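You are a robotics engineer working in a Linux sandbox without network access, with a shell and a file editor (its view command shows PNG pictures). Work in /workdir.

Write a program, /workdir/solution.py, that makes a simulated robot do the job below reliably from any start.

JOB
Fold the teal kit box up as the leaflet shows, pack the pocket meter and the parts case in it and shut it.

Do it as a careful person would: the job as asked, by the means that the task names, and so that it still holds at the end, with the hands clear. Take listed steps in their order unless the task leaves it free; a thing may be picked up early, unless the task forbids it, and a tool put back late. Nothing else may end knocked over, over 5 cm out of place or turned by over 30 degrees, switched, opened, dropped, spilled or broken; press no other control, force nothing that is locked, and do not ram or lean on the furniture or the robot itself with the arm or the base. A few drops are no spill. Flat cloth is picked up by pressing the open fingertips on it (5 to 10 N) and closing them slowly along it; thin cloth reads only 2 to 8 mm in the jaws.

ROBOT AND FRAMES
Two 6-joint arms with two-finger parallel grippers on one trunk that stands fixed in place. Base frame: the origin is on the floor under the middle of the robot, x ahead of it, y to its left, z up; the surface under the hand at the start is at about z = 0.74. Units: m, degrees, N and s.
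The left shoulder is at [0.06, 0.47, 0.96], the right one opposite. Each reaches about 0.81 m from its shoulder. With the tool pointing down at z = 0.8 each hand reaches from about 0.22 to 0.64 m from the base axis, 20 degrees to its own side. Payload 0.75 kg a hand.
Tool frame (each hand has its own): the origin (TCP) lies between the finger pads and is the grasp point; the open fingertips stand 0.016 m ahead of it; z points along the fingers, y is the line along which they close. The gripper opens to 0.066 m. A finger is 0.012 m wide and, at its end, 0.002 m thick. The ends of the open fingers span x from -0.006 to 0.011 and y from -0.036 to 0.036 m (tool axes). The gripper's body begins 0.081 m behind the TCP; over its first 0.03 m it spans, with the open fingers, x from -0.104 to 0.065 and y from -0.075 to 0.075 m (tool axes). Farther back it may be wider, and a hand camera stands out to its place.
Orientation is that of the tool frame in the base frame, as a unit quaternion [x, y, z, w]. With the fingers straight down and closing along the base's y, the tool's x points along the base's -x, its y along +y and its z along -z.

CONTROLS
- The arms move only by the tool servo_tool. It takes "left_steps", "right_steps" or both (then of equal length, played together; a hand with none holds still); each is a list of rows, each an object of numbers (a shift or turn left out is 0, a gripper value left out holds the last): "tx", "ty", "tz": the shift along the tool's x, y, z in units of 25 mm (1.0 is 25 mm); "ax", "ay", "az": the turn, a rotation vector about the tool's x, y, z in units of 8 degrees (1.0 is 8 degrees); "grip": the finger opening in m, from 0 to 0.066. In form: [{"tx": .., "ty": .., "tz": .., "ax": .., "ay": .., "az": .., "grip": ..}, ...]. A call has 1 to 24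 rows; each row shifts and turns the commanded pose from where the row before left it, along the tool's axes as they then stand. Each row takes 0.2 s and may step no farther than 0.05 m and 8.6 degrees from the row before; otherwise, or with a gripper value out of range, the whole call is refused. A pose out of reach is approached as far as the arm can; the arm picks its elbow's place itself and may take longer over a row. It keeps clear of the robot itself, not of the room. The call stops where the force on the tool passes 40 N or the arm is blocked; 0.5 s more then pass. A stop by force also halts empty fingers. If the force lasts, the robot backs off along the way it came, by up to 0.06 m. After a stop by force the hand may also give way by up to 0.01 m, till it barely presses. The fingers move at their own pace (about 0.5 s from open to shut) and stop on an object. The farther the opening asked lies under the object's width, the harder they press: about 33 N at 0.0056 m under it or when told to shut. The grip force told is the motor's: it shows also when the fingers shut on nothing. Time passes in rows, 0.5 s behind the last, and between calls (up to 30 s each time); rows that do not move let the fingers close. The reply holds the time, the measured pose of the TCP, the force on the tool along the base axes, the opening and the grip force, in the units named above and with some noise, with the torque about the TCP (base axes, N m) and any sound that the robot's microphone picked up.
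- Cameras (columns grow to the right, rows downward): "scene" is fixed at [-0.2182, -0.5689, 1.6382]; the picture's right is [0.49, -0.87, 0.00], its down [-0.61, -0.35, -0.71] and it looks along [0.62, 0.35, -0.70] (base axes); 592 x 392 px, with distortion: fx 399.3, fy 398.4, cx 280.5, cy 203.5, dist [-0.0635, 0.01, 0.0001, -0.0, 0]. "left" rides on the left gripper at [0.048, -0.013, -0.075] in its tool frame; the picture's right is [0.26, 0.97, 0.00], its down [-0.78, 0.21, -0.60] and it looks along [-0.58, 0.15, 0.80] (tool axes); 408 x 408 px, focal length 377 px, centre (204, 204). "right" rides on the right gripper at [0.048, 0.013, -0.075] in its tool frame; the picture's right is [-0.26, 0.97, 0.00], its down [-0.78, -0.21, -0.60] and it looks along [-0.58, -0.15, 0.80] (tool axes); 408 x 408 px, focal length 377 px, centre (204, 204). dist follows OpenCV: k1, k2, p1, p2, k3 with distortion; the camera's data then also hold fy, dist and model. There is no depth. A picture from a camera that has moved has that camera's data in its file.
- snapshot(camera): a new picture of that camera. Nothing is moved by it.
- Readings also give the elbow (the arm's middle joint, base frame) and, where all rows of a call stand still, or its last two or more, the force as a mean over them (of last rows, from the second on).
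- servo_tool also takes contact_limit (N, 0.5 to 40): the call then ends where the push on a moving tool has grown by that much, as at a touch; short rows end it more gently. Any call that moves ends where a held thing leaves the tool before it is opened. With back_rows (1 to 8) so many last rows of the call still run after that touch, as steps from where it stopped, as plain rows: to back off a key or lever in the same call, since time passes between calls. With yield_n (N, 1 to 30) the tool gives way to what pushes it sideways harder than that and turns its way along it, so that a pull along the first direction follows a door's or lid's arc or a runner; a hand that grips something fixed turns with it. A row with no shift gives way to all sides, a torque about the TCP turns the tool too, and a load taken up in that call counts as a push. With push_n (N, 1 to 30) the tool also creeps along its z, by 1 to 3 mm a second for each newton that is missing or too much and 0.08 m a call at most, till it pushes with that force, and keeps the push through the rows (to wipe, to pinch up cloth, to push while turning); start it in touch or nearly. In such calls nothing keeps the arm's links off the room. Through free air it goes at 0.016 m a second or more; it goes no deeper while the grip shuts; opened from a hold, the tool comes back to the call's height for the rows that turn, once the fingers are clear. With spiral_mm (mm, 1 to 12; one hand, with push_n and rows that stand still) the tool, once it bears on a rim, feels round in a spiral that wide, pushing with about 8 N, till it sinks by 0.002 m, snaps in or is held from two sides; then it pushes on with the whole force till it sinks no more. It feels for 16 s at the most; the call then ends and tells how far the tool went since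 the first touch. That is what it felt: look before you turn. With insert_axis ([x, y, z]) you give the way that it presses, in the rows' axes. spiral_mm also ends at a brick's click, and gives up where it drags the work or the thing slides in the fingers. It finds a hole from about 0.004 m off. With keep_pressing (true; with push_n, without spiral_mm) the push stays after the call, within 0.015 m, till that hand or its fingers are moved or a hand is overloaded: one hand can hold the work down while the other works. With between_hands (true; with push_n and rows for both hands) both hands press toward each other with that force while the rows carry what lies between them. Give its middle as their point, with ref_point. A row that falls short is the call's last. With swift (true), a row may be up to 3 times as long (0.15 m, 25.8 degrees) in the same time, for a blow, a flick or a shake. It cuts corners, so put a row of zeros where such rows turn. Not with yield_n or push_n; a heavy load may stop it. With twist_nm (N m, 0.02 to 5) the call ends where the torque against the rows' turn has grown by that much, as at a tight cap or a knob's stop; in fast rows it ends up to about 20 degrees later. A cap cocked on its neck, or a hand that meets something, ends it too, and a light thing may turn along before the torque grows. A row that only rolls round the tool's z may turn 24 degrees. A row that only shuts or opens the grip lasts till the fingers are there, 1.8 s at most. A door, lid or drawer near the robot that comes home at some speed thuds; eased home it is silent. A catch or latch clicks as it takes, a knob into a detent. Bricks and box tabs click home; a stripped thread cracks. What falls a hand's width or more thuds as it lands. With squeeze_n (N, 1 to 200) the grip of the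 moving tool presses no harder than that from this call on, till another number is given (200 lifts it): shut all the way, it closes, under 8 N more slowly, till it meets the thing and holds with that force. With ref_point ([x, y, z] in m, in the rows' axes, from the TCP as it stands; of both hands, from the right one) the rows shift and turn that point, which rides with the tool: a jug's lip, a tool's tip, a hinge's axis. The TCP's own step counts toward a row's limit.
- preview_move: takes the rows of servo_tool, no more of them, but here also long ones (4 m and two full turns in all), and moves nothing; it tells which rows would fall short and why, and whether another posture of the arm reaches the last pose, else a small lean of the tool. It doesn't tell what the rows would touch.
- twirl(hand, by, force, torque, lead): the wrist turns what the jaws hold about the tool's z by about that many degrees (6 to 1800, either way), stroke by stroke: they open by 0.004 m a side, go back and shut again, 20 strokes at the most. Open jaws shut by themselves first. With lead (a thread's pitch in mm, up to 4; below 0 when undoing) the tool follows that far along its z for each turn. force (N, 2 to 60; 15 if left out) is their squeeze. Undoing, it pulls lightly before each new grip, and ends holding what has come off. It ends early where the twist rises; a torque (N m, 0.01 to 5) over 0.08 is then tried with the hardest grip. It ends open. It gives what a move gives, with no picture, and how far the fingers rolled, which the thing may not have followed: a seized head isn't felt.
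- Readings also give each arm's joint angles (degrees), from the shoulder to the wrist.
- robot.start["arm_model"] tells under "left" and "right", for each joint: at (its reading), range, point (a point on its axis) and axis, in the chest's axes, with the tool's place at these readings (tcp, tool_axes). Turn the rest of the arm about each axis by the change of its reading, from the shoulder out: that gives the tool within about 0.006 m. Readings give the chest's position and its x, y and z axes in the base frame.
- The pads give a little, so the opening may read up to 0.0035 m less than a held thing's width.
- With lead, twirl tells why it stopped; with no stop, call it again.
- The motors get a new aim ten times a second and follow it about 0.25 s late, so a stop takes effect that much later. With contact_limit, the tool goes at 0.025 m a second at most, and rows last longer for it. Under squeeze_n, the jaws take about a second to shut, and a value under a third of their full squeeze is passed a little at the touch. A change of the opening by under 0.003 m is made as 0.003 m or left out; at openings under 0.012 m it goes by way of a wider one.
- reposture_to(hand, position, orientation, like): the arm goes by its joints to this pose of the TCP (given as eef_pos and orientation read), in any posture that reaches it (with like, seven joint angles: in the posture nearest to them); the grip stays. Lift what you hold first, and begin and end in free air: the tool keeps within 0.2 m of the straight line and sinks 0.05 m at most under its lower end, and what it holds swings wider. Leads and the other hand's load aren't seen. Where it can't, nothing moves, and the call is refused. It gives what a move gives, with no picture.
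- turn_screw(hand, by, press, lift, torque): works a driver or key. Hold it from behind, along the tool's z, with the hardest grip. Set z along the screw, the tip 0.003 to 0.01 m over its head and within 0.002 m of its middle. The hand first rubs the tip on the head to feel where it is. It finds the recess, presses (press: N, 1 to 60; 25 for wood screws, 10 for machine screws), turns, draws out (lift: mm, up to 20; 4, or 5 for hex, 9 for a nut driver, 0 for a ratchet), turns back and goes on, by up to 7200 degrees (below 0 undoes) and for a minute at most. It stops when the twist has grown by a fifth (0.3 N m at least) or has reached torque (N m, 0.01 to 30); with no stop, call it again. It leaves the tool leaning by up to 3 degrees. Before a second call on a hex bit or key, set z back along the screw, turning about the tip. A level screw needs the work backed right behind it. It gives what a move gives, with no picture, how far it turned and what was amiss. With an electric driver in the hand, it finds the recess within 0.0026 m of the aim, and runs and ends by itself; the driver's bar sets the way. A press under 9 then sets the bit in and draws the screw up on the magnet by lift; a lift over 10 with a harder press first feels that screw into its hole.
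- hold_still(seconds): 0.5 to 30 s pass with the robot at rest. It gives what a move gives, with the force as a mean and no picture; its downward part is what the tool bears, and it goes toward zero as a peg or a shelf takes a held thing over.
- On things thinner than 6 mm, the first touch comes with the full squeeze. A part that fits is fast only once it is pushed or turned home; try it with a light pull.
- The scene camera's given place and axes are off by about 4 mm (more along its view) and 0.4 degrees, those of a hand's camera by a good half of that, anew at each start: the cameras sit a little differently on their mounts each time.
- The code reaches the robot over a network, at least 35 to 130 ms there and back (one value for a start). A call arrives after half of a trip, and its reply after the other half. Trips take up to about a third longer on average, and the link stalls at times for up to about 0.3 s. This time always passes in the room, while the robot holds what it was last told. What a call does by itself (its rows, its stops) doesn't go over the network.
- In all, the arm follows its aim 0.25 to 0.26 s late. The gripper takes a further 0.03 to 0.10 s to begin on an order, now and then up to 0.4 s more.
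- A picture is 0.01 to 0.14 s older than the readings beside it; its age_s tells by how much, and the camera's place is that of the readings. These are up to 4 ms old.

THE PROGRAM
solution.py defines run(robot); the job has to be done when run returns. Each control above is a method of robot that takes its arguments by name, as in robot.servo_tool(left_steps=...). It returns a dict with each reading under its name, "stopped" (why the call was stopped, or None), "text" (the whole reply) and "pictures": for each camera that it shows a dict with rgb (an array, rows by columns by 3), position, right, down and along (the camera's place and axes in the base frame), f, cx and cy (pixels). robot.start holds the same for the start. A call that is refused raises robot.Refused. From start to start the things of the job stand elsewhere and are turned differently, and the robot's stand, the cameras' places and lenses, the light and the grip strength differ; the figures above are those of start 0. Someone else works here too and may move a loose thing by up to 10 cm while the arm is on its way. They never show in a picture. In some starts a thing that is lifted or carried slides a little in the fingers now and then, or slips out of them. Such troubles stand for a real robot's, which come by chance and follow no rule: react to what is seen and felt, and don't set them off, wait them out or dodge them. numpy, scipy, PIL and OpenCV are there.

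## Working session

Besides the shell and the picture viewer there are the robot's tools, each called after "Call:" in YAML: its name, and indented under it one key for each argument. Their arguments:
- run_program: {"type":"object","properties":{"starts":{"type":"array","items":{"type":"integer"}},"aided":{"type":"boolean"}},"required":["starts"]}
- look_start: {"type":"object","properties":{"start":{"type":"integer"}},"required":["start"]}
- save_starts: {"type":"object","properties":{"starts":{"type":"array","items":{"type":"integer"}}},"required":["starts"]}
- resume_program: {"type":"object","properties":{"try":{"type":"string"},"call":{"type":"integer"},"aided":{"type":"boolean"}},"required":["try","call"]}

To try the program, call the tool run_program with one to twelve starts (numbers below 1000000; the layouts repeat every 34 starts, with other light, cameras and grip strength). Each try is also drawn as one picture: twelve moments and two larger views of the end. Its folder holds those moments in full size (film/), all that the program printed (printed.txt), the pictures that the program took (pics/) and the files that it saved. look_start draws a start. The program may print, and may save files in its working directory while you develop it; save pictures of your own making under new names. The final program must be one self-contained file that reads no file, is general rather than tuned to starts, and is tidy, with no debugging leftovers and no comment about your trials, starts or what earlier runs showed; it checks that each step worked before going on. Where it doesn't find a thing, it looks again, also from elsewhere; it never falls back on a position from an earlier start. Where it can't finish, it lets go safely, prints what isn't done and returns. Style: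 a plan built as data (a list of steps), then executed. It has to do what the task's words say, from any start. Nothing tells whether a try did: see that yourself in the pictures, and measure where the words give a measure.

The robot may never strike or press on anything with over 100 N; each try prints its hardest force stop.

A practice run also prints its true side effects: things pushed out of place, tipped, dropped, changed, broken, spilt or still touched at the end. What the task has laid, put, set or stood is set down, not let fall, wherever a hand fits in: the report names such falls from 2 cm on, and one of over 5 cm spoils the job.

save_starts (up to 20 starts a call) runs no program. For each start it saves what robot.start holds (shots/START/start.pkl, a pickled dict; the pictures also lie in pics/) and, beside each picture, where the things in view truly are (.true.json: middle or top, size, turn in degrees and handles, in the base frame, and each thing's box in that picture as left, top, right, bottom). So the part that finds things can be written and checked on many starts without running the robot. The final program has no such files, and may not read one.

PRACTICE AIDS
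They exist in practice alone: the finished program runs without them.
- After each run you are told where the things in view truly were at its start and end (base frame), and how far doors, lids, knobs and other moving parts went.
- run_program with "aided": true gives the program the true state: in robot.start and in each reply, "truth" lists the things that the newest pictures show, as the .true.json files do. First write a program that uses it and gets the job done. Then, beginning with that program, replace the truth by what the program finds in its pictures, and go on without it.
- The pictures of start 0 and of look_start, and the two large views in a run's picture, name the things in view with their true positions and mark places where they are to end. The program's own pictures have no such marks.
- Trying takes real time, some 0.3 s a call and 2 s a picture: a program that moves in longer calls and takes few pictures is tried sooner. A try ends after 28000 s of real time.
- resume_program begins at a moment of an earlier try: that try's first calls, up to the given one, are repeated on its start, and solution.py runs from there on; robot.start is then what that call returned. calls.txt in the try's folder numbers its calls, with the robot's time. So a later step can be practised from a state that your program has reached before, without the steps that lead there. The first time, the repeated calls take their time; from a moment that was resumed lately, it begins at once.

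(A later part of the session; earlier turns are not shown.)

```bash
cd /workdir; wc -l src/*.py dev/*.py; cat src/h_fold.py
```

```text
    93 src/a_base.py
   172 src/b_card.py
    81 src/c_arm.py
   148 src/d_eyes.py
   196 src/e_find.py
   308 src/f_bot.py
   148 src/g_look.py
   343 src/h_fold.py
    97 src/i_pack.py
   160 src/j_plan.py
    22 dev/an1.py
    17 dev/an2.py
    16 dev/an3.py
    24 dev/an4.py
    13 dev/an5.py
    19 dev/an6.py
    13 dev/an7.py
   107 dev/base0.py
    33 dev/calm.py
   121 dev/debug.py
     8 dev/ed.py
    25 dev/exp.py
    97 dev/fake.py
    24 dev/fing.py
    70 dev/fit0.py
    88 dev/fit1.py
     4 dev/hook.py
    23 dev/kp.py
    10 dev/kp2.py
    10 dev/kp3.py
    17 dev/lib.py
    21 dev/maps.py
   209 dev/motion.py
    11 dev/ortho.py
    54 dev/pnp.py
   192 dev/prim.py
   273 dev/prim_old.py
    19 dev/t_all.py
     9 dev/t_reg.py
    16 dev/t_scene.py
    10 dev/t_track.py
    19 dev/wls.py
  3340 total
# ---------------------------------------------------------------- handling the card

Hold = namedtuple('Hold', 'hand spot heading tilt grip force')      # a hand that pins the card down
Grasp = namedtuple('Grasp', 'panel point along')                    # in the coordinates of the flat blank
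OUTER, INNER = 1, -1
WALL, WALL_TOP, LID = 49.2, 6.7, 163.1                              # heights of the panels
FLAP_GRASP = Grasp('flap', (0, -313.7), (0, 1))
BASE_HOLD = Hold('right', (0, -33, 3), -92, -40, 0, 17)             # with its slimmer side toward the left hand


class Section:
    """An upright plane across a crease of the base: millimetres outward from it and up from the table."""

    def __init__(self, card, crease, outward):
        self.origin, self.outward = card.at(*crease), card.axes @ (*outward, 0)

    def vector(self, v):
        return self.outward * v[0] + UP * v[1]

    def at(self, point):
        return self.origin + self.vector(point) / 1000

    def way(self, point, lean, opening, force=(0, 0), finger=OUTER):
        """A tool that leans to point inward, with its outer or its inner fingertip on a point."""
        across, half = self.vector(polar(-lean)), finger * opening / 2000
        return Way(self.at(point) - across * half, aim(self.vector(polar(-lean - 90)), across), opening / 1000,
                   self.vector(force), np.array([0, half, 0]))


def chain(*links):
    """The end of links (length, angle) that start at a crease."""
    return (0, HALF_CARD) + sum(length * polar(angle) for length, angle in links)


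def pinned(bot, hold):
    """Whether the card is held as asked; any other hold is given up."""
    for hand, arm in bot.arms.items():
        if arm.hold and (arm.hold != hold or np.linalg.norm(arm.tip - bot.card.at(*hold.spot)) > 0.02):
            bot.release(hand)
    return hold is None or bot.arms[hold.hand].hold == hold


def pin(bot, hold):
    """Have one hand pin the card down."""
    bot.home(OTHER[hold.hand])
    way = Way(bot.card.at(*hold.spot), tool(bot.card.yaw + hold.heading, hold.tilt), hold.grip)
    bot.press_on(hold.hand, bot.choose(hold.hand, either_way_round([way]), first=0.003)[0], hold.force)
    bot.arms[hold.hand].hold, bot.arms[hold.hand].pressing = hold, hold.force


def sweep(card, pose, step):
    """The card on its straight way to another x, y and yaw."""
    change = np.subtract(pose, card.state[:3])
    count = int((np.hypot(*change[:2]) + abs(change[2]) * 0.004) / step) + 2
    return [card.placed(card.state[:3] + change * t) for t in np.linspace(0, 1, count)]


def drag(bot, pose):
    """Slide the blank over the mat under the fingertips of both hands."""
    cards, paths, force = sweep(bot.card, pose, 0.006), {}, 6
    front = (110, 165, 60) if bot.card[ear_name(FAR, FRONT)] < 45 else (110, 165) if bot.card['front wall'] < 20 else (35,)
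    back = (-200, -260, -165) if bot.card['back wall'] + bot.card['lid'] < 12 else (-35,)
    pinned(bot, None)
    bot.home('right')
    for hand, spots in (('left', front), ('right', back)):
        options = [[Way(card.at(x, y, 3), tool(card.yaw - heading * SIDE[hand], tilt), OPEN) for card in cards]
                   for y in spots for x in (0, 42, -42) if x == 0 or abs(y) > 150 or bot.card[side_name(np.sign(x))] < 20
                   for heading, tilt in ((60, 15), (90, 15), (40, 25), (75, 30))]
        ways = bot.choose(hand, options, thin=len(cards) // 3, first=0.0003)
        bot.press_on(hand, ways[0], force)
        onward = unit(ways[-1].tip - ways[0].tip + 1e-9)
        ways.append(shifted(ways[-1], onward * 0.005))          # the fingers slip a little
        paths[hand] = [shifted(on_corner(way), UP * -0.001, force=(0.4 * onward - UP) * force) for way in ways]
    bot.play({hand: ways[1:] for hand, ways in paths.items()})
    bot.card = cards[-1]
    for hand in HANDS:
        bot.rise(hand, 0.08)


def prise(bot, hand, section, length, push, angle):
    """Catch a flat panel's cut edge with one fingertip and lever it up, so that it no longer lies flat."""
    def way(point, force=(0, 0)):
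        return section.way(point, 9, 50, force)

    lever = [way(chain((length, a), (HALF_CARD, a - 90)) - (0, 3), polar(a + 90) * min(1, a / 14) * 130 / length - polar(a) * push)
             for a in np.linspace(0, angle, 15)]
    bot.approach(hand, [way((length + 7, 5))] + lever, UP * 0.035)
    bot.run(hand, [way((length + 7, z), (0, -2)) for z in (2, 0, -2, -3)], 0.6)
    floor = (bot.arms[hand].tip - way((length + 7, 0)).tip)[2] * 1000
    bot.run(hand, [way((length + out, floor - 0.5), (-force, -1.5))
                   for out, force in ((7, 0), (5, 0.5), (3, 1), (1, 2), (-1, 3), (-2, 4), (-2, 5))], 0.6)
    caught = bot.arms[hand].tip - way((length, 0)).tip
    bot.run(hand, [shifted(w, caught) for w in lever], 0.6)
    top = length * polar(angle)
    bot.run(hand, through([way(top + (6, 0)), way((length + 10, top[1]))], 0.03), 0.6)


def prise_side(bot, side):
    prise(bot, 'left', Section(bot.card, (side * 86.5, 50), (side, 0)), 48.9, 5.5, 40)


def prise_front(bot):
    prise(bot, 'left', Section(bot.card, (0, 86.5), (0, 1)), 102.6, 3.5, 45)


def prise_lid(bot):
    prise(bot, 'right', Section(bot.card, (0, -86.5), (0, -1)), 252.6, 2.5, 45)


def overbend(card, name, usual):
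    """How far to bend a crease so that it springs back to upright: farther if it has fallen short before."""
    return usual + (np.clip(88 - card[name], 0, 10) if card[name] > 65 else 0)


def raise_side(bot, side):
    """Sweep a side wall well past upright with one finger and keep it there until the crease has set."""
    name, section = side_name(side), Section(bot.card, (side * 86.5, 50), (side, 0))
    start, top = max(15, bot.card[name] - 5), overbend(bot.card, name, 140 - 2 * side)

    def way(angle, share=1.0, out=0):
        edge = chain((48.9, angle), (HALF_CARD, angle - 90))
        point = edge + 12 * polar(-97) if angle < 83 else edge - 11 * polar(angle)
        force = np.interp(angle, [10, 30, 125, 150], [2, 3, 3, 10]) * polar(90 + max(angle, 80 + angle / 9))
        return section.way((point[0] + out, max(point[1], 3)), 7, np.interp(angle, [50, 120, 150], [50, 22, 4]), force * share)

    forth = [way(angle) for angle in np.linspace(start, top, int((top - start) / 6) + 2)]
    bot.approach('left', [way(start - 12, 0, 8)] + forth, UP * 0.05)
    bot.run('left', forth, 0.45)
    bot.wait(30)
    bot.run('left', [way(*key) for key in zip(np.linspace(top - 12, 74, 7), (0.6, 0.3, 0, 0, 0, 0, 0))], 0.45)
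    bot.card = bot.card.bent({name: 87})
    bot.rise('left', 0.05)


def pinching(card, grasp, force=0.0):
    """The way of shut fingers that have a panel between them and push it the way that it folds."""
    panel = [NAMES.index(grasp.panel)]
    normal = card.turns[panel[0], :, 2]
    return Way(card.points(panel, [grasp.point])[0], aim(card.vectors(panel, [grasp.along])[0], -normal), 0.0, normal * force)


def folding(card, grasp, stations, force=0.0):
    """Ways that carry a pinched panel through stations (angles of creases), and the card at their end."""
    ways = []
    for angles in stations:
        end = card.bent(angles)
        distance = np.linalg.norm(pinching(end, grasp).tip - pinching(card, grasp).tip)
        count = int(max(abs(end.state - card.state).max() / 7, distance / 0.018)) + 1
        ways += [pinching(Card(state), grasp, force) for state in np.linspace(card.state, end.state, count + 1)[1:]]
        card = end
    return ways, card


def bend(bot, hand, grasp, stations, dwell, back, force=0.0, entry=None):
    """Pinch a panel, fold it through stations, wait for the crease to set, ease back and let go."""
    start = pinching(bot.card, grasp)
    forth, card = folding(bot.card, grasp, stations, force)
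    ease, card = folding(card, grasp, [back])
    if entry:
        bot.approach(hand, entry + forth, UP * 0.04)
        bot.run(hand, through(entry, 0.008))
    else:
        bot.approach(hand, [start._replace(grip=0.05)] + forth, start.axes[:, 2] * -0.06)
    bot.run(hand, [start] * 4)
    if not 0.0005 < bot.arms[hand].width < 0.006:
        raise Trouble(f'the fingers have missed the {grasp.panel}')
    bot.run(hand, forth)
    bot.wait(dwell)
    away = [shifted(ease[-1], ease[-1].axes[:, 2] * -d / 1000, grip=0.03) for d in (0, 0, 0, 10, 25, 40, 55)]
    bot.card = card
    bot.run(hand, ease + away)


def fold_ear(bot, hand, side, end):
    name, wall, seen = ear_name(side, end), side_name(side), bot.card[side_name(side)]
    grasp = Grasp(name, (side * 110, end * 121.3), (-side, 0))
    bot.card = bot.card.bent({wall: max(seen, 89 + side)})          # the pinch draws the wall upright
    bend(bot, hand, grasp, [{name: overbend(bot.card, name, 152)}], 10, {name: 95}, 1.5)
    bot.card = bot.card.bent({wall: seen})


def fold_wing(bot, side):
    name = wing_name(side)
    grasp = Grasp(name, (side * 112, -261.7), polar(90 + side * 20))
    bend(bot, 'right', grasp, [{name: overbend(bot.card, name, 152)}], 15, {name: 95})


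def fold_flap(bot):
    stations = [{'back wall': 5, 'lid': 0, 'flap': 106}, {'flap': overbend(bot.card, 'flap', 138)}]
    bend(bot, 'right', FLAP_GRASP, stations, 10, {'back wall': 30, 'flap': 85})
    bot.card = bot.card.bent({'back wall': 8, 'lid': 12, 'flap': 82})


def edge_height(card, name, y):
    return (card.points([NAMES.index(name)], [(0, y)])[0, 2] - TABLE) * 1000 - HALF_CARD


def raise_lid(bot):
    """Break in the lid's creases, so that it stands off the table; a low lid is scooped up with one finger."""
    entry, height = None, edge_height(bot.card, 'flap', -339)
    if height < 60:
        section, low = Section(bot.card, (0, -86.5), (0, -1)), np.clip(height / 4.4 - 2, 0, 1.4)
        entry = [section.way(chain((reach, angle)) + (0, 0.5), lean, 40) for reach, angle, lean in (
            (266, low, 45), (240, low, 45), (240, 3, 48), (238, 7, 52), (235, 12, 57), (231, 17, 62), (227, 22, 65))]
        bot.card = bot.card.bent({'back wall': 22, 'lid': 0, 'flap': 0})
    bend(bot, 'right', FLAP_GRASP, [{'back wall': 91, 'lid': 0, 'flap': 0}], 10, {'back wall': 53}, entry=entry)
    bot.card = bot.card.bent({'back wall': 28, 'lid': 15})


def front_roll(card):
    return min(card['wall top'] + card['inner wall'], 2 * card['front wall'])


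def rolling_ways(section, card):
    """The inner finger lifts the front by its inner wall and rolls that over, while the outer one backs the wall."""
    def way(point, lean, opening, force=(0, 0)):
        return section.way(point, lean, opening, force, INNER)

    def behind(wall, roll, reach):
        return chain((WALL, wall), (WALL_TOP, wall + roll / 2), (reach, wall + roll), (2.5, wall + roll - 90))

    ways, rolled = [], min(90, card['wall top'] + card['inner wall'])
    if card['front wall'] < 25:
        z = np.clip(edge_height(card, 'inner wall', 189) - 7, 2.5, 8)
        ways += [way(point, 45, 0) for point in ((118.5, z + 0.5), (111.5, z), (104.5, z), (97.5, z), (93.5, z + 2.5))]
    for wall in np.arange(10 if ways else min(70, card['front wall'] // 5 * 5 - 15), 91, 5):
        point = behind(wall, max(wall / 4.5, rolled), np.interp(wall, [10, 90], [36, 32]))
        ways.append(way(point, 45, np.clip((point[1] - 20) * 0.9, 0, 49), polar(wall + 90) * 2))
    for roll in np.arange(25, 141, 5):
        point, force = behind(90, roll, np.interp(roll, [20, 90, 95, 140], [32, 28, 28, 40])), polar(180 + roll)
        across = (HALF_CARD, np.interp(roll, [95, 140], [22, 24])) - point
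        if roll > 90:
            ways.append(way(point, np.degrees(np.arctan2(-across[1], across[0])), np.linalg.norm(across) - 2, force * 4 - (4, 0)))
        elif roll > rolled:
            ways.append(way(point, 45, 49, force * 4.5))
    ways += [way((HALF_CARD - w, z), 0, w, (0, -1)) for w, z in ((41, 22), (41, 17), (40, 12), (38, 8), (36, 5), (34, 4.5))]
    return ways


def astride(section, middle, z, opening, down=0.0):
    """The way of upright fingers on both sides of the front."""
    return section.way((middle, z), 0, 0, (0, -down))._replace(grip=opening / 1000)


def roll_front(bot):
    """Stand the front wall up, roll the inner wall down over the ears and close the two walls together."""
    section = Section(bot.card, (0, 86.5), (0, 1))
    ways = rolling_ways(section, bot.card)
    bot.approach('left', ways, UP * 0.04 + section.outward * 0.01)
    bot.clicks = bot.presses = 0
    bot.run('left', ways[1:], 0.4)
    bot.card = bot.card.bent({'front wall': 90, 'wall top': 80, 'inner wall': 98})
    bot.run('left', [astride(section, HALF_CARD - span / 2, 4.5, opening) for span, opening in (
        (30, 27), (26, 21), (22, 15), (18, 10), (14, 5), (10, 1), (10, 1), (10, 1))], 0.4)
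    for _ in range(2):
        if bot.arms['left'].width > 0.0125:
            stroke_down(bot, section)
    if bot.arms['left'].width > 0.0125:
        bot.run('left', [astride(section, -28, z, 66) for z in (8, 8, 8, 8, 20, 35, 50, 70, 90)])
        raise Trouble('the inner wall has not gone down over the ears')
    seat_front(bot, section)


def stroke_down(bot, section):
    """Draw an inner wall that stands off the ears down and in, between fingers that pinch it lightly."""
    span = bot.arms['left'].width * 1000
    bot.run('left', [astride(section, -span / 2 - 1, z, span + 9) for z in (8, 8, 12, 16)])
    try:
        bot.run('left', [astride(section, HALF_CARD - np.interp(z, [4, 16], [9, span]) / 2, z, 0, (16 - z) / 3)
                         for z in [16] * 6 + [14, 12, 10, 8, 7, 6, 5, 4, 4, 4]], 0.4, squeeze_n=8)
    finally:
        bot.run('left', [bot.arms['left'].way] * 3, squeeze_n=200)


def seat_front(bot, section):
    """From astride the front, pinch it lightly and push the tabs down to their slots."""
    bot.run('left', [astride(section, -3.5, 7.5, 20)] * 2)
    try:
        bot.run('left', [astride(section, -3.5, 7.5 - k, 0, 2 * k) for k in [0] * 8 + [1, 2, 3, 4, 4]], squeeze_n=5)
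    finally:
        bot.run('left', [astride(section, -3.5, 4.5, 30)] * 3, squeeze_n=200)
    bot.rise('left', 0.075)


def lock_front(bot):
    """Press on the wall top, so that the tabs click into their slots; after a press in vain they are seated anew."""
    def way(z, force=0):
        return Way(bot.card.at(0, 81, z), aim(-UP, bot.card.x), 0.05, -UP * force)

    if front_roll(bot.card) < 150:
        pin(bot, BASE_HOLD)
        return roll_front(bot)
    bot.home('right')
    if bot.presses:
        section = Section(bot.card, (0, 86.5), (0, 1))
        bot.approach('left', [astride(section, -8, 7.5, 44)], UP * 0.07)
        seat_front(bot, section)
    bot.approach('left', [way(57)], UP * 0.03)
    bot.run('left', [way(53 - force / 6, force) for force in (4, 4, 8, 8, 12, 12, 16, 16, 20, 20)])
    bot.card = bot.card.bent({'front wall': 90, 'wall top': 90, 'inner wall': 90})
    bot.presses += 1
    bot.rise('left')


def shut_lid(bot):
    """Lift the lid from behind and press it home, while the left fingers hold the front and guide the flap in."""
    bot.look(View('left', (0, 45, 30), -70, 25, 0.28))
    card, section = bot.card, Section(bot.card, (0, -86.5), (0, -1))

    def way(wall, lid, reach, force, off=2):
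        slope = wall + lid
        point = chain((WALL, wall), (reach, slope), (off + 5 * abs(polar(slope - 45)[0]), slope - 90))
        return Way(section.at(point), tool(card.yaw + 85, 45), 0.0, section.vector(polar(slope + 90)) * force)

    def stroke(*keys):
        return [way(*key) for start, end in zip(keys, keys[1:]) for key in np.linspace(start, end, 7)[1:]]

    # Keys: back wall, lid, where the fingers are on the lid, their force.
    # A lid that has been bent before is pushed low down, or its wings would run into the back ears.
    lid, slope = card['lid'], card['back wall'] + card['lid']
    if lid < 32:
        keys = np.array([(36, 22, 152, 1), (58, 33, 150, 1), (75, 30, 100, 1.5), (90, 25, 50, 3), (90, 45, 55, 4), (90, 60, 70, 3)])
    else:
        keys = np.array([(80 - lid, lid, 110, 1), (103 - lid, lid, 40, 2), (70, lid + 2, 8, 4), (90, lid + 4, 8, 7), (90, lid + 16, 35, 5)])
    first = (card['back wall'], lid, np.interp(slope, keys[:, :2].sum(1), keys[:, 2]), 0)
    tucked = (90, 82, 100, 4)
    lift = stroke(first, *keys[(keys[:, :2].sum(1) > slope + 8) & (keys[:, 1] < 70)], (90, 72, 90, 3), tucked)
    under = way(*first, 35)
    outside = shifted(under, section.outward * 0.04)
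    pin(bot, Hold('left', (0, 82 if lid < 32 else 81, 53), -90, 30, 0, 14))
    bot.approach('right', [outside] + lift, section.outward * 0.02 + UP * 0.1)
    bot.run('right', through([outside, under, way(*first, 12)], 0.012) + lift, 0.3)
    bot.card = card.bent({'back wall': 50, 'lid': 44})
    if bot.arms['right'].tip[2] > lift[-1].tip[2] + 0.002:
        raise Trouble('the flap has not gone in behind the front')
    holder, bot.arms['left'].hold = bot.arms['left'].way, None
    bot.run('left', through([holder._replace(tip=card.at(0, y, z)) for y, z in ((83, 58), (120, 100))]))
    bot.run('right', stroke(tucked, (90, 90, 112, 6)))
    bot.wait(10)
    bot.card = card.bent({'back wall': 90, 'lid': 90, 'flap': 90, wing_name(FAR): 90, wing_name(NEAR): 90})
    bot.rise('right', 0.1)
```

```bash
cd /workdir; cat src/a_base.py src/b_card.py src/c_arm.py
```

```text
"""Fold the teal kit box, pack the pocket meter and the parts case in it and shut it.

The hand cameras are calibrated on the flat blank.  A hinged model of the card is fitted to their
pictures before and after every step, and each step of PLAN is repeated until its goal is seen.
Lengths are in metres in the base frame and in millimetres in the box frame; angles are in degrees.
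"""
import re
from collections import namedtuple

import cv2
import numpy as np
from scipy.ndimage import map_coordinates
from scipy.spatial import cKDTree
from scipy.spatial.transform import Rotation

TABLE = 0.74
UP = np.array([0.0, 0.0, 1.0])
HANDS = ('left', 'right')
OTHER = {'left': 'right', 'right': 'left'}
SIDE = {'left': 1, 'right': -1}


class Trouble(Exception):
    """A step cannot go on as planned."""


# ---------------------------------------------------------------- geometry

def unit(v):
    v = np.asarray(v, float)
    return v / np.linalg.norm(v, axis=-1, keepdims=True)


def polar(angle):
    return np.array([np.cos(np.radians(angle)), np.sin(np.radians(angle))])


def rot_x(angle):
    c, s = polar(angle)
    return np.array([[1, 0, 0], [0, c, -s], [0, s, c]])


def rot_y(angle):
    c, s = polar(angle)
    return np.array([[c, 0, s], [0, 1, 0], [-s, 0, c]])


def rot_z(angle):
    c, s = polar(angle)
    return np.array([[c, -s, 0], [s, c, 0], [0, 0, 1]])


def turn(vector):
    """Rotation matrix of a rotation vector."""
    return cv2.Rodrigues(np.radians(np.asarray(vector, float)))[0]


def turn_of(matrix):
    """Rotation vector of a rotation matrix."""
    return np.degrees(Rotation.from_matrix(matrix).as_rotvec())


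def tool(heading, tilt):
    """Orientation of a tool that points down, tilted toward the heading, its jaws closing across it."""
    return rot_z(heading) @ rot_y(-tilt) @ np.diag([-1.0, 1.0, -1.0])


def aim(along, closing):
    """Orientation of a tool whose fingers point along one vector and close along another."""
    z = unit(along)
    y = unit(closing - z * np.dot(closing, z))
    return np.array([np.cross(y, z), y, z]).T


def solve(residuals, start, mean, sigma, scale, rounds=2):
    """Robust Gauss-Newton fit with a Gaussian prior; parameters whose sigma is 0 stay as they are."""
    x = np.array(start, float)
    free = np.flatnonzero(sigma)
    for _ in range(rounds):
        r = residuals(x)
        jacobian = np.zeros((len(r), len(free)))
        for column, i in enumerate(free):
            moved = x.copy()
            moved[i] += 1e-3 * sigma[i]
            jacobian[:, column] = (residuals(moved) - r) / 1e-3
        offset, step = (x - mean)[free] / sigma[free], np.zeros(len(free))
        for _ in range(4):
            weighted = jacobian.T / (scale ** 2 + (r + jacobian @ step) ** 2) / 2
            step = -np.linalg.solve(weighted @ jacobian + np.eye(len(free)), weighted @ r + offset)
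        x[free] += step * sigma[free]
    return x


# ---------------------------------------------------------------- the card
# Box frame: origin under the middle of the base, Y toward the front wall, X away from the robot.

Panel = namedtuple('Panel', 'parent crease outward outline')
HALF_CARD = 1.5
FAR, NEAR = 1, -1
FRONT, BACK = 1, -1


def side_name(side):
    return 'far side' if side == FAR else 'near side'


def ear_name(side, end):
    return ('far ' if side == FAR else 'near ') + ('front ear' if end == FRONT else 'back ear')


def wing_name(side):
    return 'far wing' if side == FAR else 'near wing'


def cut_panels():
    """The panels of the flat blank, each after the one that it hangs on."""
    def strip(parent, y0, half0, y1, half1):
        outline = [(-half0, y0), (half0, y0), (half1, y1), (-half1, y1)]
        return Panel(parent, (0, y0), (0, np.sign(y1 - y0)), np.array(outline, float))

    panels = {'base': strip(None, -86.5, 86.5, 86.5, 86.5),
              'front wall': strip('base', 86.5, 88, 135.7, 88),
              'wall top': strip('front wall', 135.7, 84.5, 142.4, 84.5),
              'inner wall': strip('wall top', 142.4, 84, 189.1, 81),
              'back wall': strip('base', -86.5, 86.5, -135.6, 86.5),
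              'lid': strip('back wall', -135.6, 82, -298.7, 82),
              'flap': strip('lid', -298.7, 77, -339.1, 65.3)}
    wall = np.array([(86.5, -83.3), (135.4, -83.3), (135.4, 83.3), (86.5, 83.3)])
    wing = np.array([(82, -141.5), (91, -143), (101, -150.7), (106, -157), (122.9, -187), (122.9, -275.7), (82, -292)])
    tab = np.array([(32, 189.1), (65, 189.1), (65, 192.2), (32, 192.2)])
    for side in (FAR, NEAR):
        panels[side_name(side)] = Panel('base', (side * 86.5, 0), (side, 0), wall * (side, 1))
        panels[wing_name(side)] = Panel('lid', (side * 82, 0), (side, 0), wing * (side, 1))
        panels[f'tab {side}'] = Panel('inner wall', (0, 189.1), (0, 1), tab * (side, 1))
        for end, tip in ((FRONT, 142.8), (BACK, 139.7)):
            ear = np.array([(89.5, 83.3), (133.7, 83.3), (133.7, tip - 18.8), (123.5, tip), (89.5, tip)])
            panels[ear_name(side, end)] = Panel(side_name(side), (0, end * 83.3), (0, end), ear * (side, end))
    return panels


PANELS = cut_panels()
NAMES = list(PANELS)
SLOTS = [np.array([(30, 77.4), (66, 77.4), (66, 82), (30, 82)]) * (side, 1) for side in (FAR, NEAR)]


def sides_of(outline):
    """Starts, ends and outward normals of the sides of a convex outline."""
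    ends = np.roll(outline, -1, axis=0)
    normals = unit(ends - outline)[:, ::-1] * (1, -1)
    return outline, ends, normals * np.sign(((outline - outline.mean(0)) * normals).sum(1))[:, None]


SIDES = [sides_of(panel.outline) for panel in PANELS.values()]


def depth_in(index, points):
    """How far flat points lie inside a panel; negative outside it."""
    starts, _, normals = SIDES[index]
    return ((starts * normals).sum(1) - points @ normals.T).min(1)


def on_blank(points):
    return np.max([depth_in(i, points) for i in range(len(NAMES))], axis=0) >= 0


def sample_edges(spacing=5):
    """Points along all panel outlines: their panel, place, outward normal and whether the card is cut there."""
    outlines = [(i, sides, 1) for i, sides in enumerate(SIDES)] + [(0, sides_of(slot), -1) for slot in SLOTS]
    rows = []
    for index, sides, sign in outlines:
        for start, end, normal in zip(*sides):
            count = int(np.linalg.norm(end - start) / spacing)
            rows += [(index, *(start + (end - start) * (k + 0.5) / count), *(normal * sign), sign) for k in range(count)]
    rows = np.array(rows)
    points, normals = rows[:, 1:3], rows[:, 3:5]
    return rows[:, 0].astype(int), points, normals, ~on_blank(points + normals * 0.5) | (rows[:, 5] < 0)


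def sample_faces(spacing=12):
    """Points well inside the panels: their panel and place."""
    grid = np.mgrid[-132:133:spacing, -336:190:spacing].reshape(2, -1).T.astype(float)
    inside = np.array([depth_in(i, grid) for i in range(len(NAMES))])
    keep = inside.max(0) > 4
    return inside.argmax(0)[keep], grid[keep]


EDGE_PANEL, EDGE_POINT, EDGE_NORMAL, EDGE_CUT = sample_edges()
FACE_PANEL, FACE_POINT = sample_faces()


class Card:
    """The blank's state: x, y and yaw of its base, then the angle of each panel's crease."""

    def __init__(self, state):
        self.state = np.array(state, float)
        self.centre, self.yaw = np.array([*self.state[:2], TABLE]), self.state[2]
        self.axes = rot_z(self.yaw)
        self.x, self.y = self.axes[:, 0], self.axes[:, 1]
        turns, shifts = [self.axes], [self.at(0, 0, HALF_CARD)]
        for name in NAMES[1:]:
            parent, crease, outward, _ = PANELS[name]
            crease, k = np.array([*crease, 0]) / 1000, NAMES.index(parent)
            turns.append(turns[k] @ turn(np.array([outward[1], -outward[0], 0]) * self[name]))
            shifts.append(shifts[k] + (turns[k] - turns[-1]) @ crease)
        self.turns, self.shifts = np.array(turns), np.array(shifts)

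    def __getitem__(self, name):
        return self.state[3 + NAMES.index(name)]

    def bent(self, angles):
        """The same card with some creases at other angles."""
        state = self.state.copy()
        for name, angle in angles.items():
            state[3 + NAMES.index(name)] = angle
        return Card(state)

    def placed(self, pose):
        """The same card at another x, y and yaw."""
        return Card(np.r_[pose, self.state[3:]])

    def at(self, x, y, z=0.0):
        """Base-frame place of a point of the box frame."""
        return self.centre + self.axes @ np.array([x, y, z]) / 1000

    def vectors(self, panels, flat):
        return np.einsum('nij,nj->ni', self.turns[panels, :, :2], flat)

    def points(self, panels, flat, lift=0.0):
        """Base-frame places of points of the flat blank, lifted off their panel's middle plane."""
        return self.shifts[panels] + (self.vectors(panels, flat) + self.turns[panels, :, 2] * np.reshape(lift, (-1, 1))) / 1000

    def behind(self, eye, points, own):
        """How far beyond each point the ray from the eye first meets another panel (negative: before it)."""
        rays = points - eye
        first = np.full(len(points), np.inf)
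        for i, (axes, shift) in enumerate(zip(self.turns, self.shifts)):
            origin, way = (eye - shift) @ axes, rays @ axes
            reach = -origin[2] / np.where(abs(way[:, 2]) < 1e-9, 1e-9, way[:, 2])
            hit = (reach > 0) & (own != i) & (depth_in(i, (origin[:2] + way[:, :2] * reach[:, None]) * 1000) > 0)
            first = np.where(hit, np.minimum(first, reach), first)
        return (first - 1) * np.linalg.norm(rays, axis=1)

    def facing(self, eye, panels, flat):
        """Cosine between each point's panel normal and its way to the eye."""
        return (unit(eye - self.points(panels, flat)) * self.turns[panels, :, 2]).sum(1)

    def visible_edges(self, eye):
        """Edge samples where the eye sees a teal face end, and that face's lift."""
        facing = self.facing(eye, EDGE_PANEL, EDGE_POINT)
        lift = HALF_CARD * np.sign(facing)
        inner = self.points(EDGE_PANEL, EDGE_POINT - EDGE_NORMAL * 2, lift)
        outer = self.points(EDGE_PANEL, EDGE_POINT + EDGE_NORMAL * 2.5)
        ends_seen = EDGE_CUT & ((unit(eye - outer) * self.vectors(EDGE_PANEL, EDGE_NORMAL)).sum(1) > 0.35)
        beyond = self.behind(eye, outer, EDGE_PANEL)
        clear = (abs(facing) > 0.12) & (self.behind(eye, inner, EDGE_PANEL) > 0)
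        seen = np.flatnonzero(clear & (np.isinf(beyond) | (ends_seen & (beyond > 0.008))))
        return seen, lift[seen]

    def visible_faces(self, eye):
        """Places of the face samples that the eye sees, and their panels."""
        points = self.points(FACE_PANEL, FACE_POINT, HALF_CARD * np.sign(self.facing(eye, FACE_PANEL, FACE_POINT)))
        seen = self.behind(eye, points, FACE_PANEL) > 0
        return points[seen], FACE_PANEL[seen]


# ---------------------------------------------------------------- the arms

TIP = np.array([0.003, 0.0, 0.016])         # middle of the fingers' ends in the tool frame
UPPER_ARM, FOREARM, WRIST, ELBOW_SET = 0.30594, 0.3, 0.2, 11.31
Chain = namedtuple('Chain', 'tcp axes joint_axes joint_points')


def shoulder(hand):
    return np.array([0.06, 0.47 * SIDE[hand], 0.96])


def forward(hand, q):
    """Tool pose and joint axes at the six joint angles."""
    waist = rot_z(q[0])
    elbow = shoulder(hand) + waist @ rot_y(q[1]) @ np.array([0.06, 0, 0.3])
    forearm = waist @ rot_y(q[1] + q[2] - 90)
    wrist = elbow + forearm[:, 0] * FOREARM
    pitched = forearm @ rot_x(q[3]) @ rot_y(q[4])
    rolled = pitched @ rot_x(q[5])
    return Chain(wrist + WRIST * pitched[:, 0], rolled[:, ::-1] * (-1, 1, 1),
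                 np.array([UP, waist[:, 1], waist[:, 1], forearm[:, 0], pitched[:, 1], pitched[:, 0]]),
                 np.array([shoulder(hand), shoulder(hand), elbow, wrist, wrist, wrist]))


def inverse(hand, tcp, axes):
    """Joint angles for a tool pose, or None out of reach."""
    wrist = tcp - WRIST * axes[:, 2] - shoulder(hand)
    cosine = (wrist @ wrist - UPPER_ARM ** 2 - FOREARM ** 2) / (2 * UPPER_ARM * FOREARM)
    if abs(cosine) > 1:
        return None
    bend = np.arccos(cosine)
    lean = np.arctan2(np.hypot(*wrist[:2]), wrist[2]) - np.arctan2(FOREARM * np.sin(bend), UPPER_ARM + FOREARM * cosine)
    waist, lean, bend = np.degrees([np.arctan2(wrist[1], wrist[0]), lean, bend])
    forearm = rot_z(waist) @ rot_y(lean + bend - 90)
    z = forearm.T @ axes[:, 2]
    twist, pitch = np.degrees([np.arctan2(z[1], -z[2]), np.arccos(np.clip(z[0], -1, 1))])
    y = (forearm @ rot_x(twist) @ rot_y(pitch)).T @ axes[:, 1]
    return np.array([waist, lean - ELBOW_SET, bend + ELBOW_SET, twist, pitch, np.degrees(np.arctan2(y[2], y[1]))])


def gravity(hand, q):
    """Torque of the arm's own weight about each joint, in kg m."""
    tcp, axes, joint_axes, points = forward(hand, q)
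    masses = [(0.54, points[2], 2), (1.0, (points[2] + points[3]) / 2, 3),
              (1.0, 0.6 * points[3] + 0.4 * tcp - 0.006 * axes[:, 0], 6)]
    torque = np.zeros(6)
    for mass, centre, joints in masses:
        torque[:joints] += mass * (np.cross(centre - points[:joints], -UP) * joint_axes[:joints]).sum(1)
    return torque


def hull(hand, q, width):
    """Spheres (x, y, z, radius) that cover the fingers, the gripper with its cameras and the forearm."""
    tcp, axes, _, points = forward(hand, q)
    balls = []
    for s in (-1, 1):
        balls += [(0.003, s * (width / 2 + 0.001), 0.012, 0.004), (0.003, s * (width / 2 + 0.002), 0.002, 0.007)]
        for z, half, thick in ((-0.012, 0.006, 0.005), (-0.028, 0.009, 0.007), (-0.045, 0.012, 0.009), (-0.06, 0.016, 0.011)):
            balls += [(0.004 + k * half, s * (width / 2 + thick), z, thick + 0.002) for k in (-1, 1)]
    balls += [(x, y, -0.097, 0.02) for x in (-0.016, 0.016) for y in (-0.057, -0.028, 0, 0.028, 0.057)]
    balls += [(0.048, -0.013 * SIDE[hand], -0.08, 0.018), (-0.05, 0, -0.118, 0.02)]
    balls += [(-0.083, y, -0.108, 0.028) for y in (-0.008, 0.008)] + [(0, 0, z, 0.033) for z in (-0.13, -0.165, -0.2)]
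    balls = np.array(balls)
    balls[:, :3] = tcp + balls[:, :3] @ axes.T
    return np.r_[balls, [[*(points[3] + (points[2] - points[3]) * t), 0.035] for t in (0.15, 0.3, 0.5, 0.7, 1)]]


def gap(balls, others):
    return (np.linalg.norm(balls[:, None, :3] - others[None, :, :3], axis=2) - balls[:, None, 3] - others[None, :, 3]).min()


def gap_to_stand(balls):
    """Distance from the plate that the arms stand on."""
    return (np.hypot(np.maximum(balls[:, 0] - 0.18, 0), np.maximum(balls[:, 2] - 0.835, 0)) - balls[:, 3]).min()


def read_joints(reply, hand):
    axes = Rotation.from_quat(reply[hand + '_orientation']).as_matrix()
    return inverse(hand, np.array(reply[hand + '_eef_pos']), axes)
```

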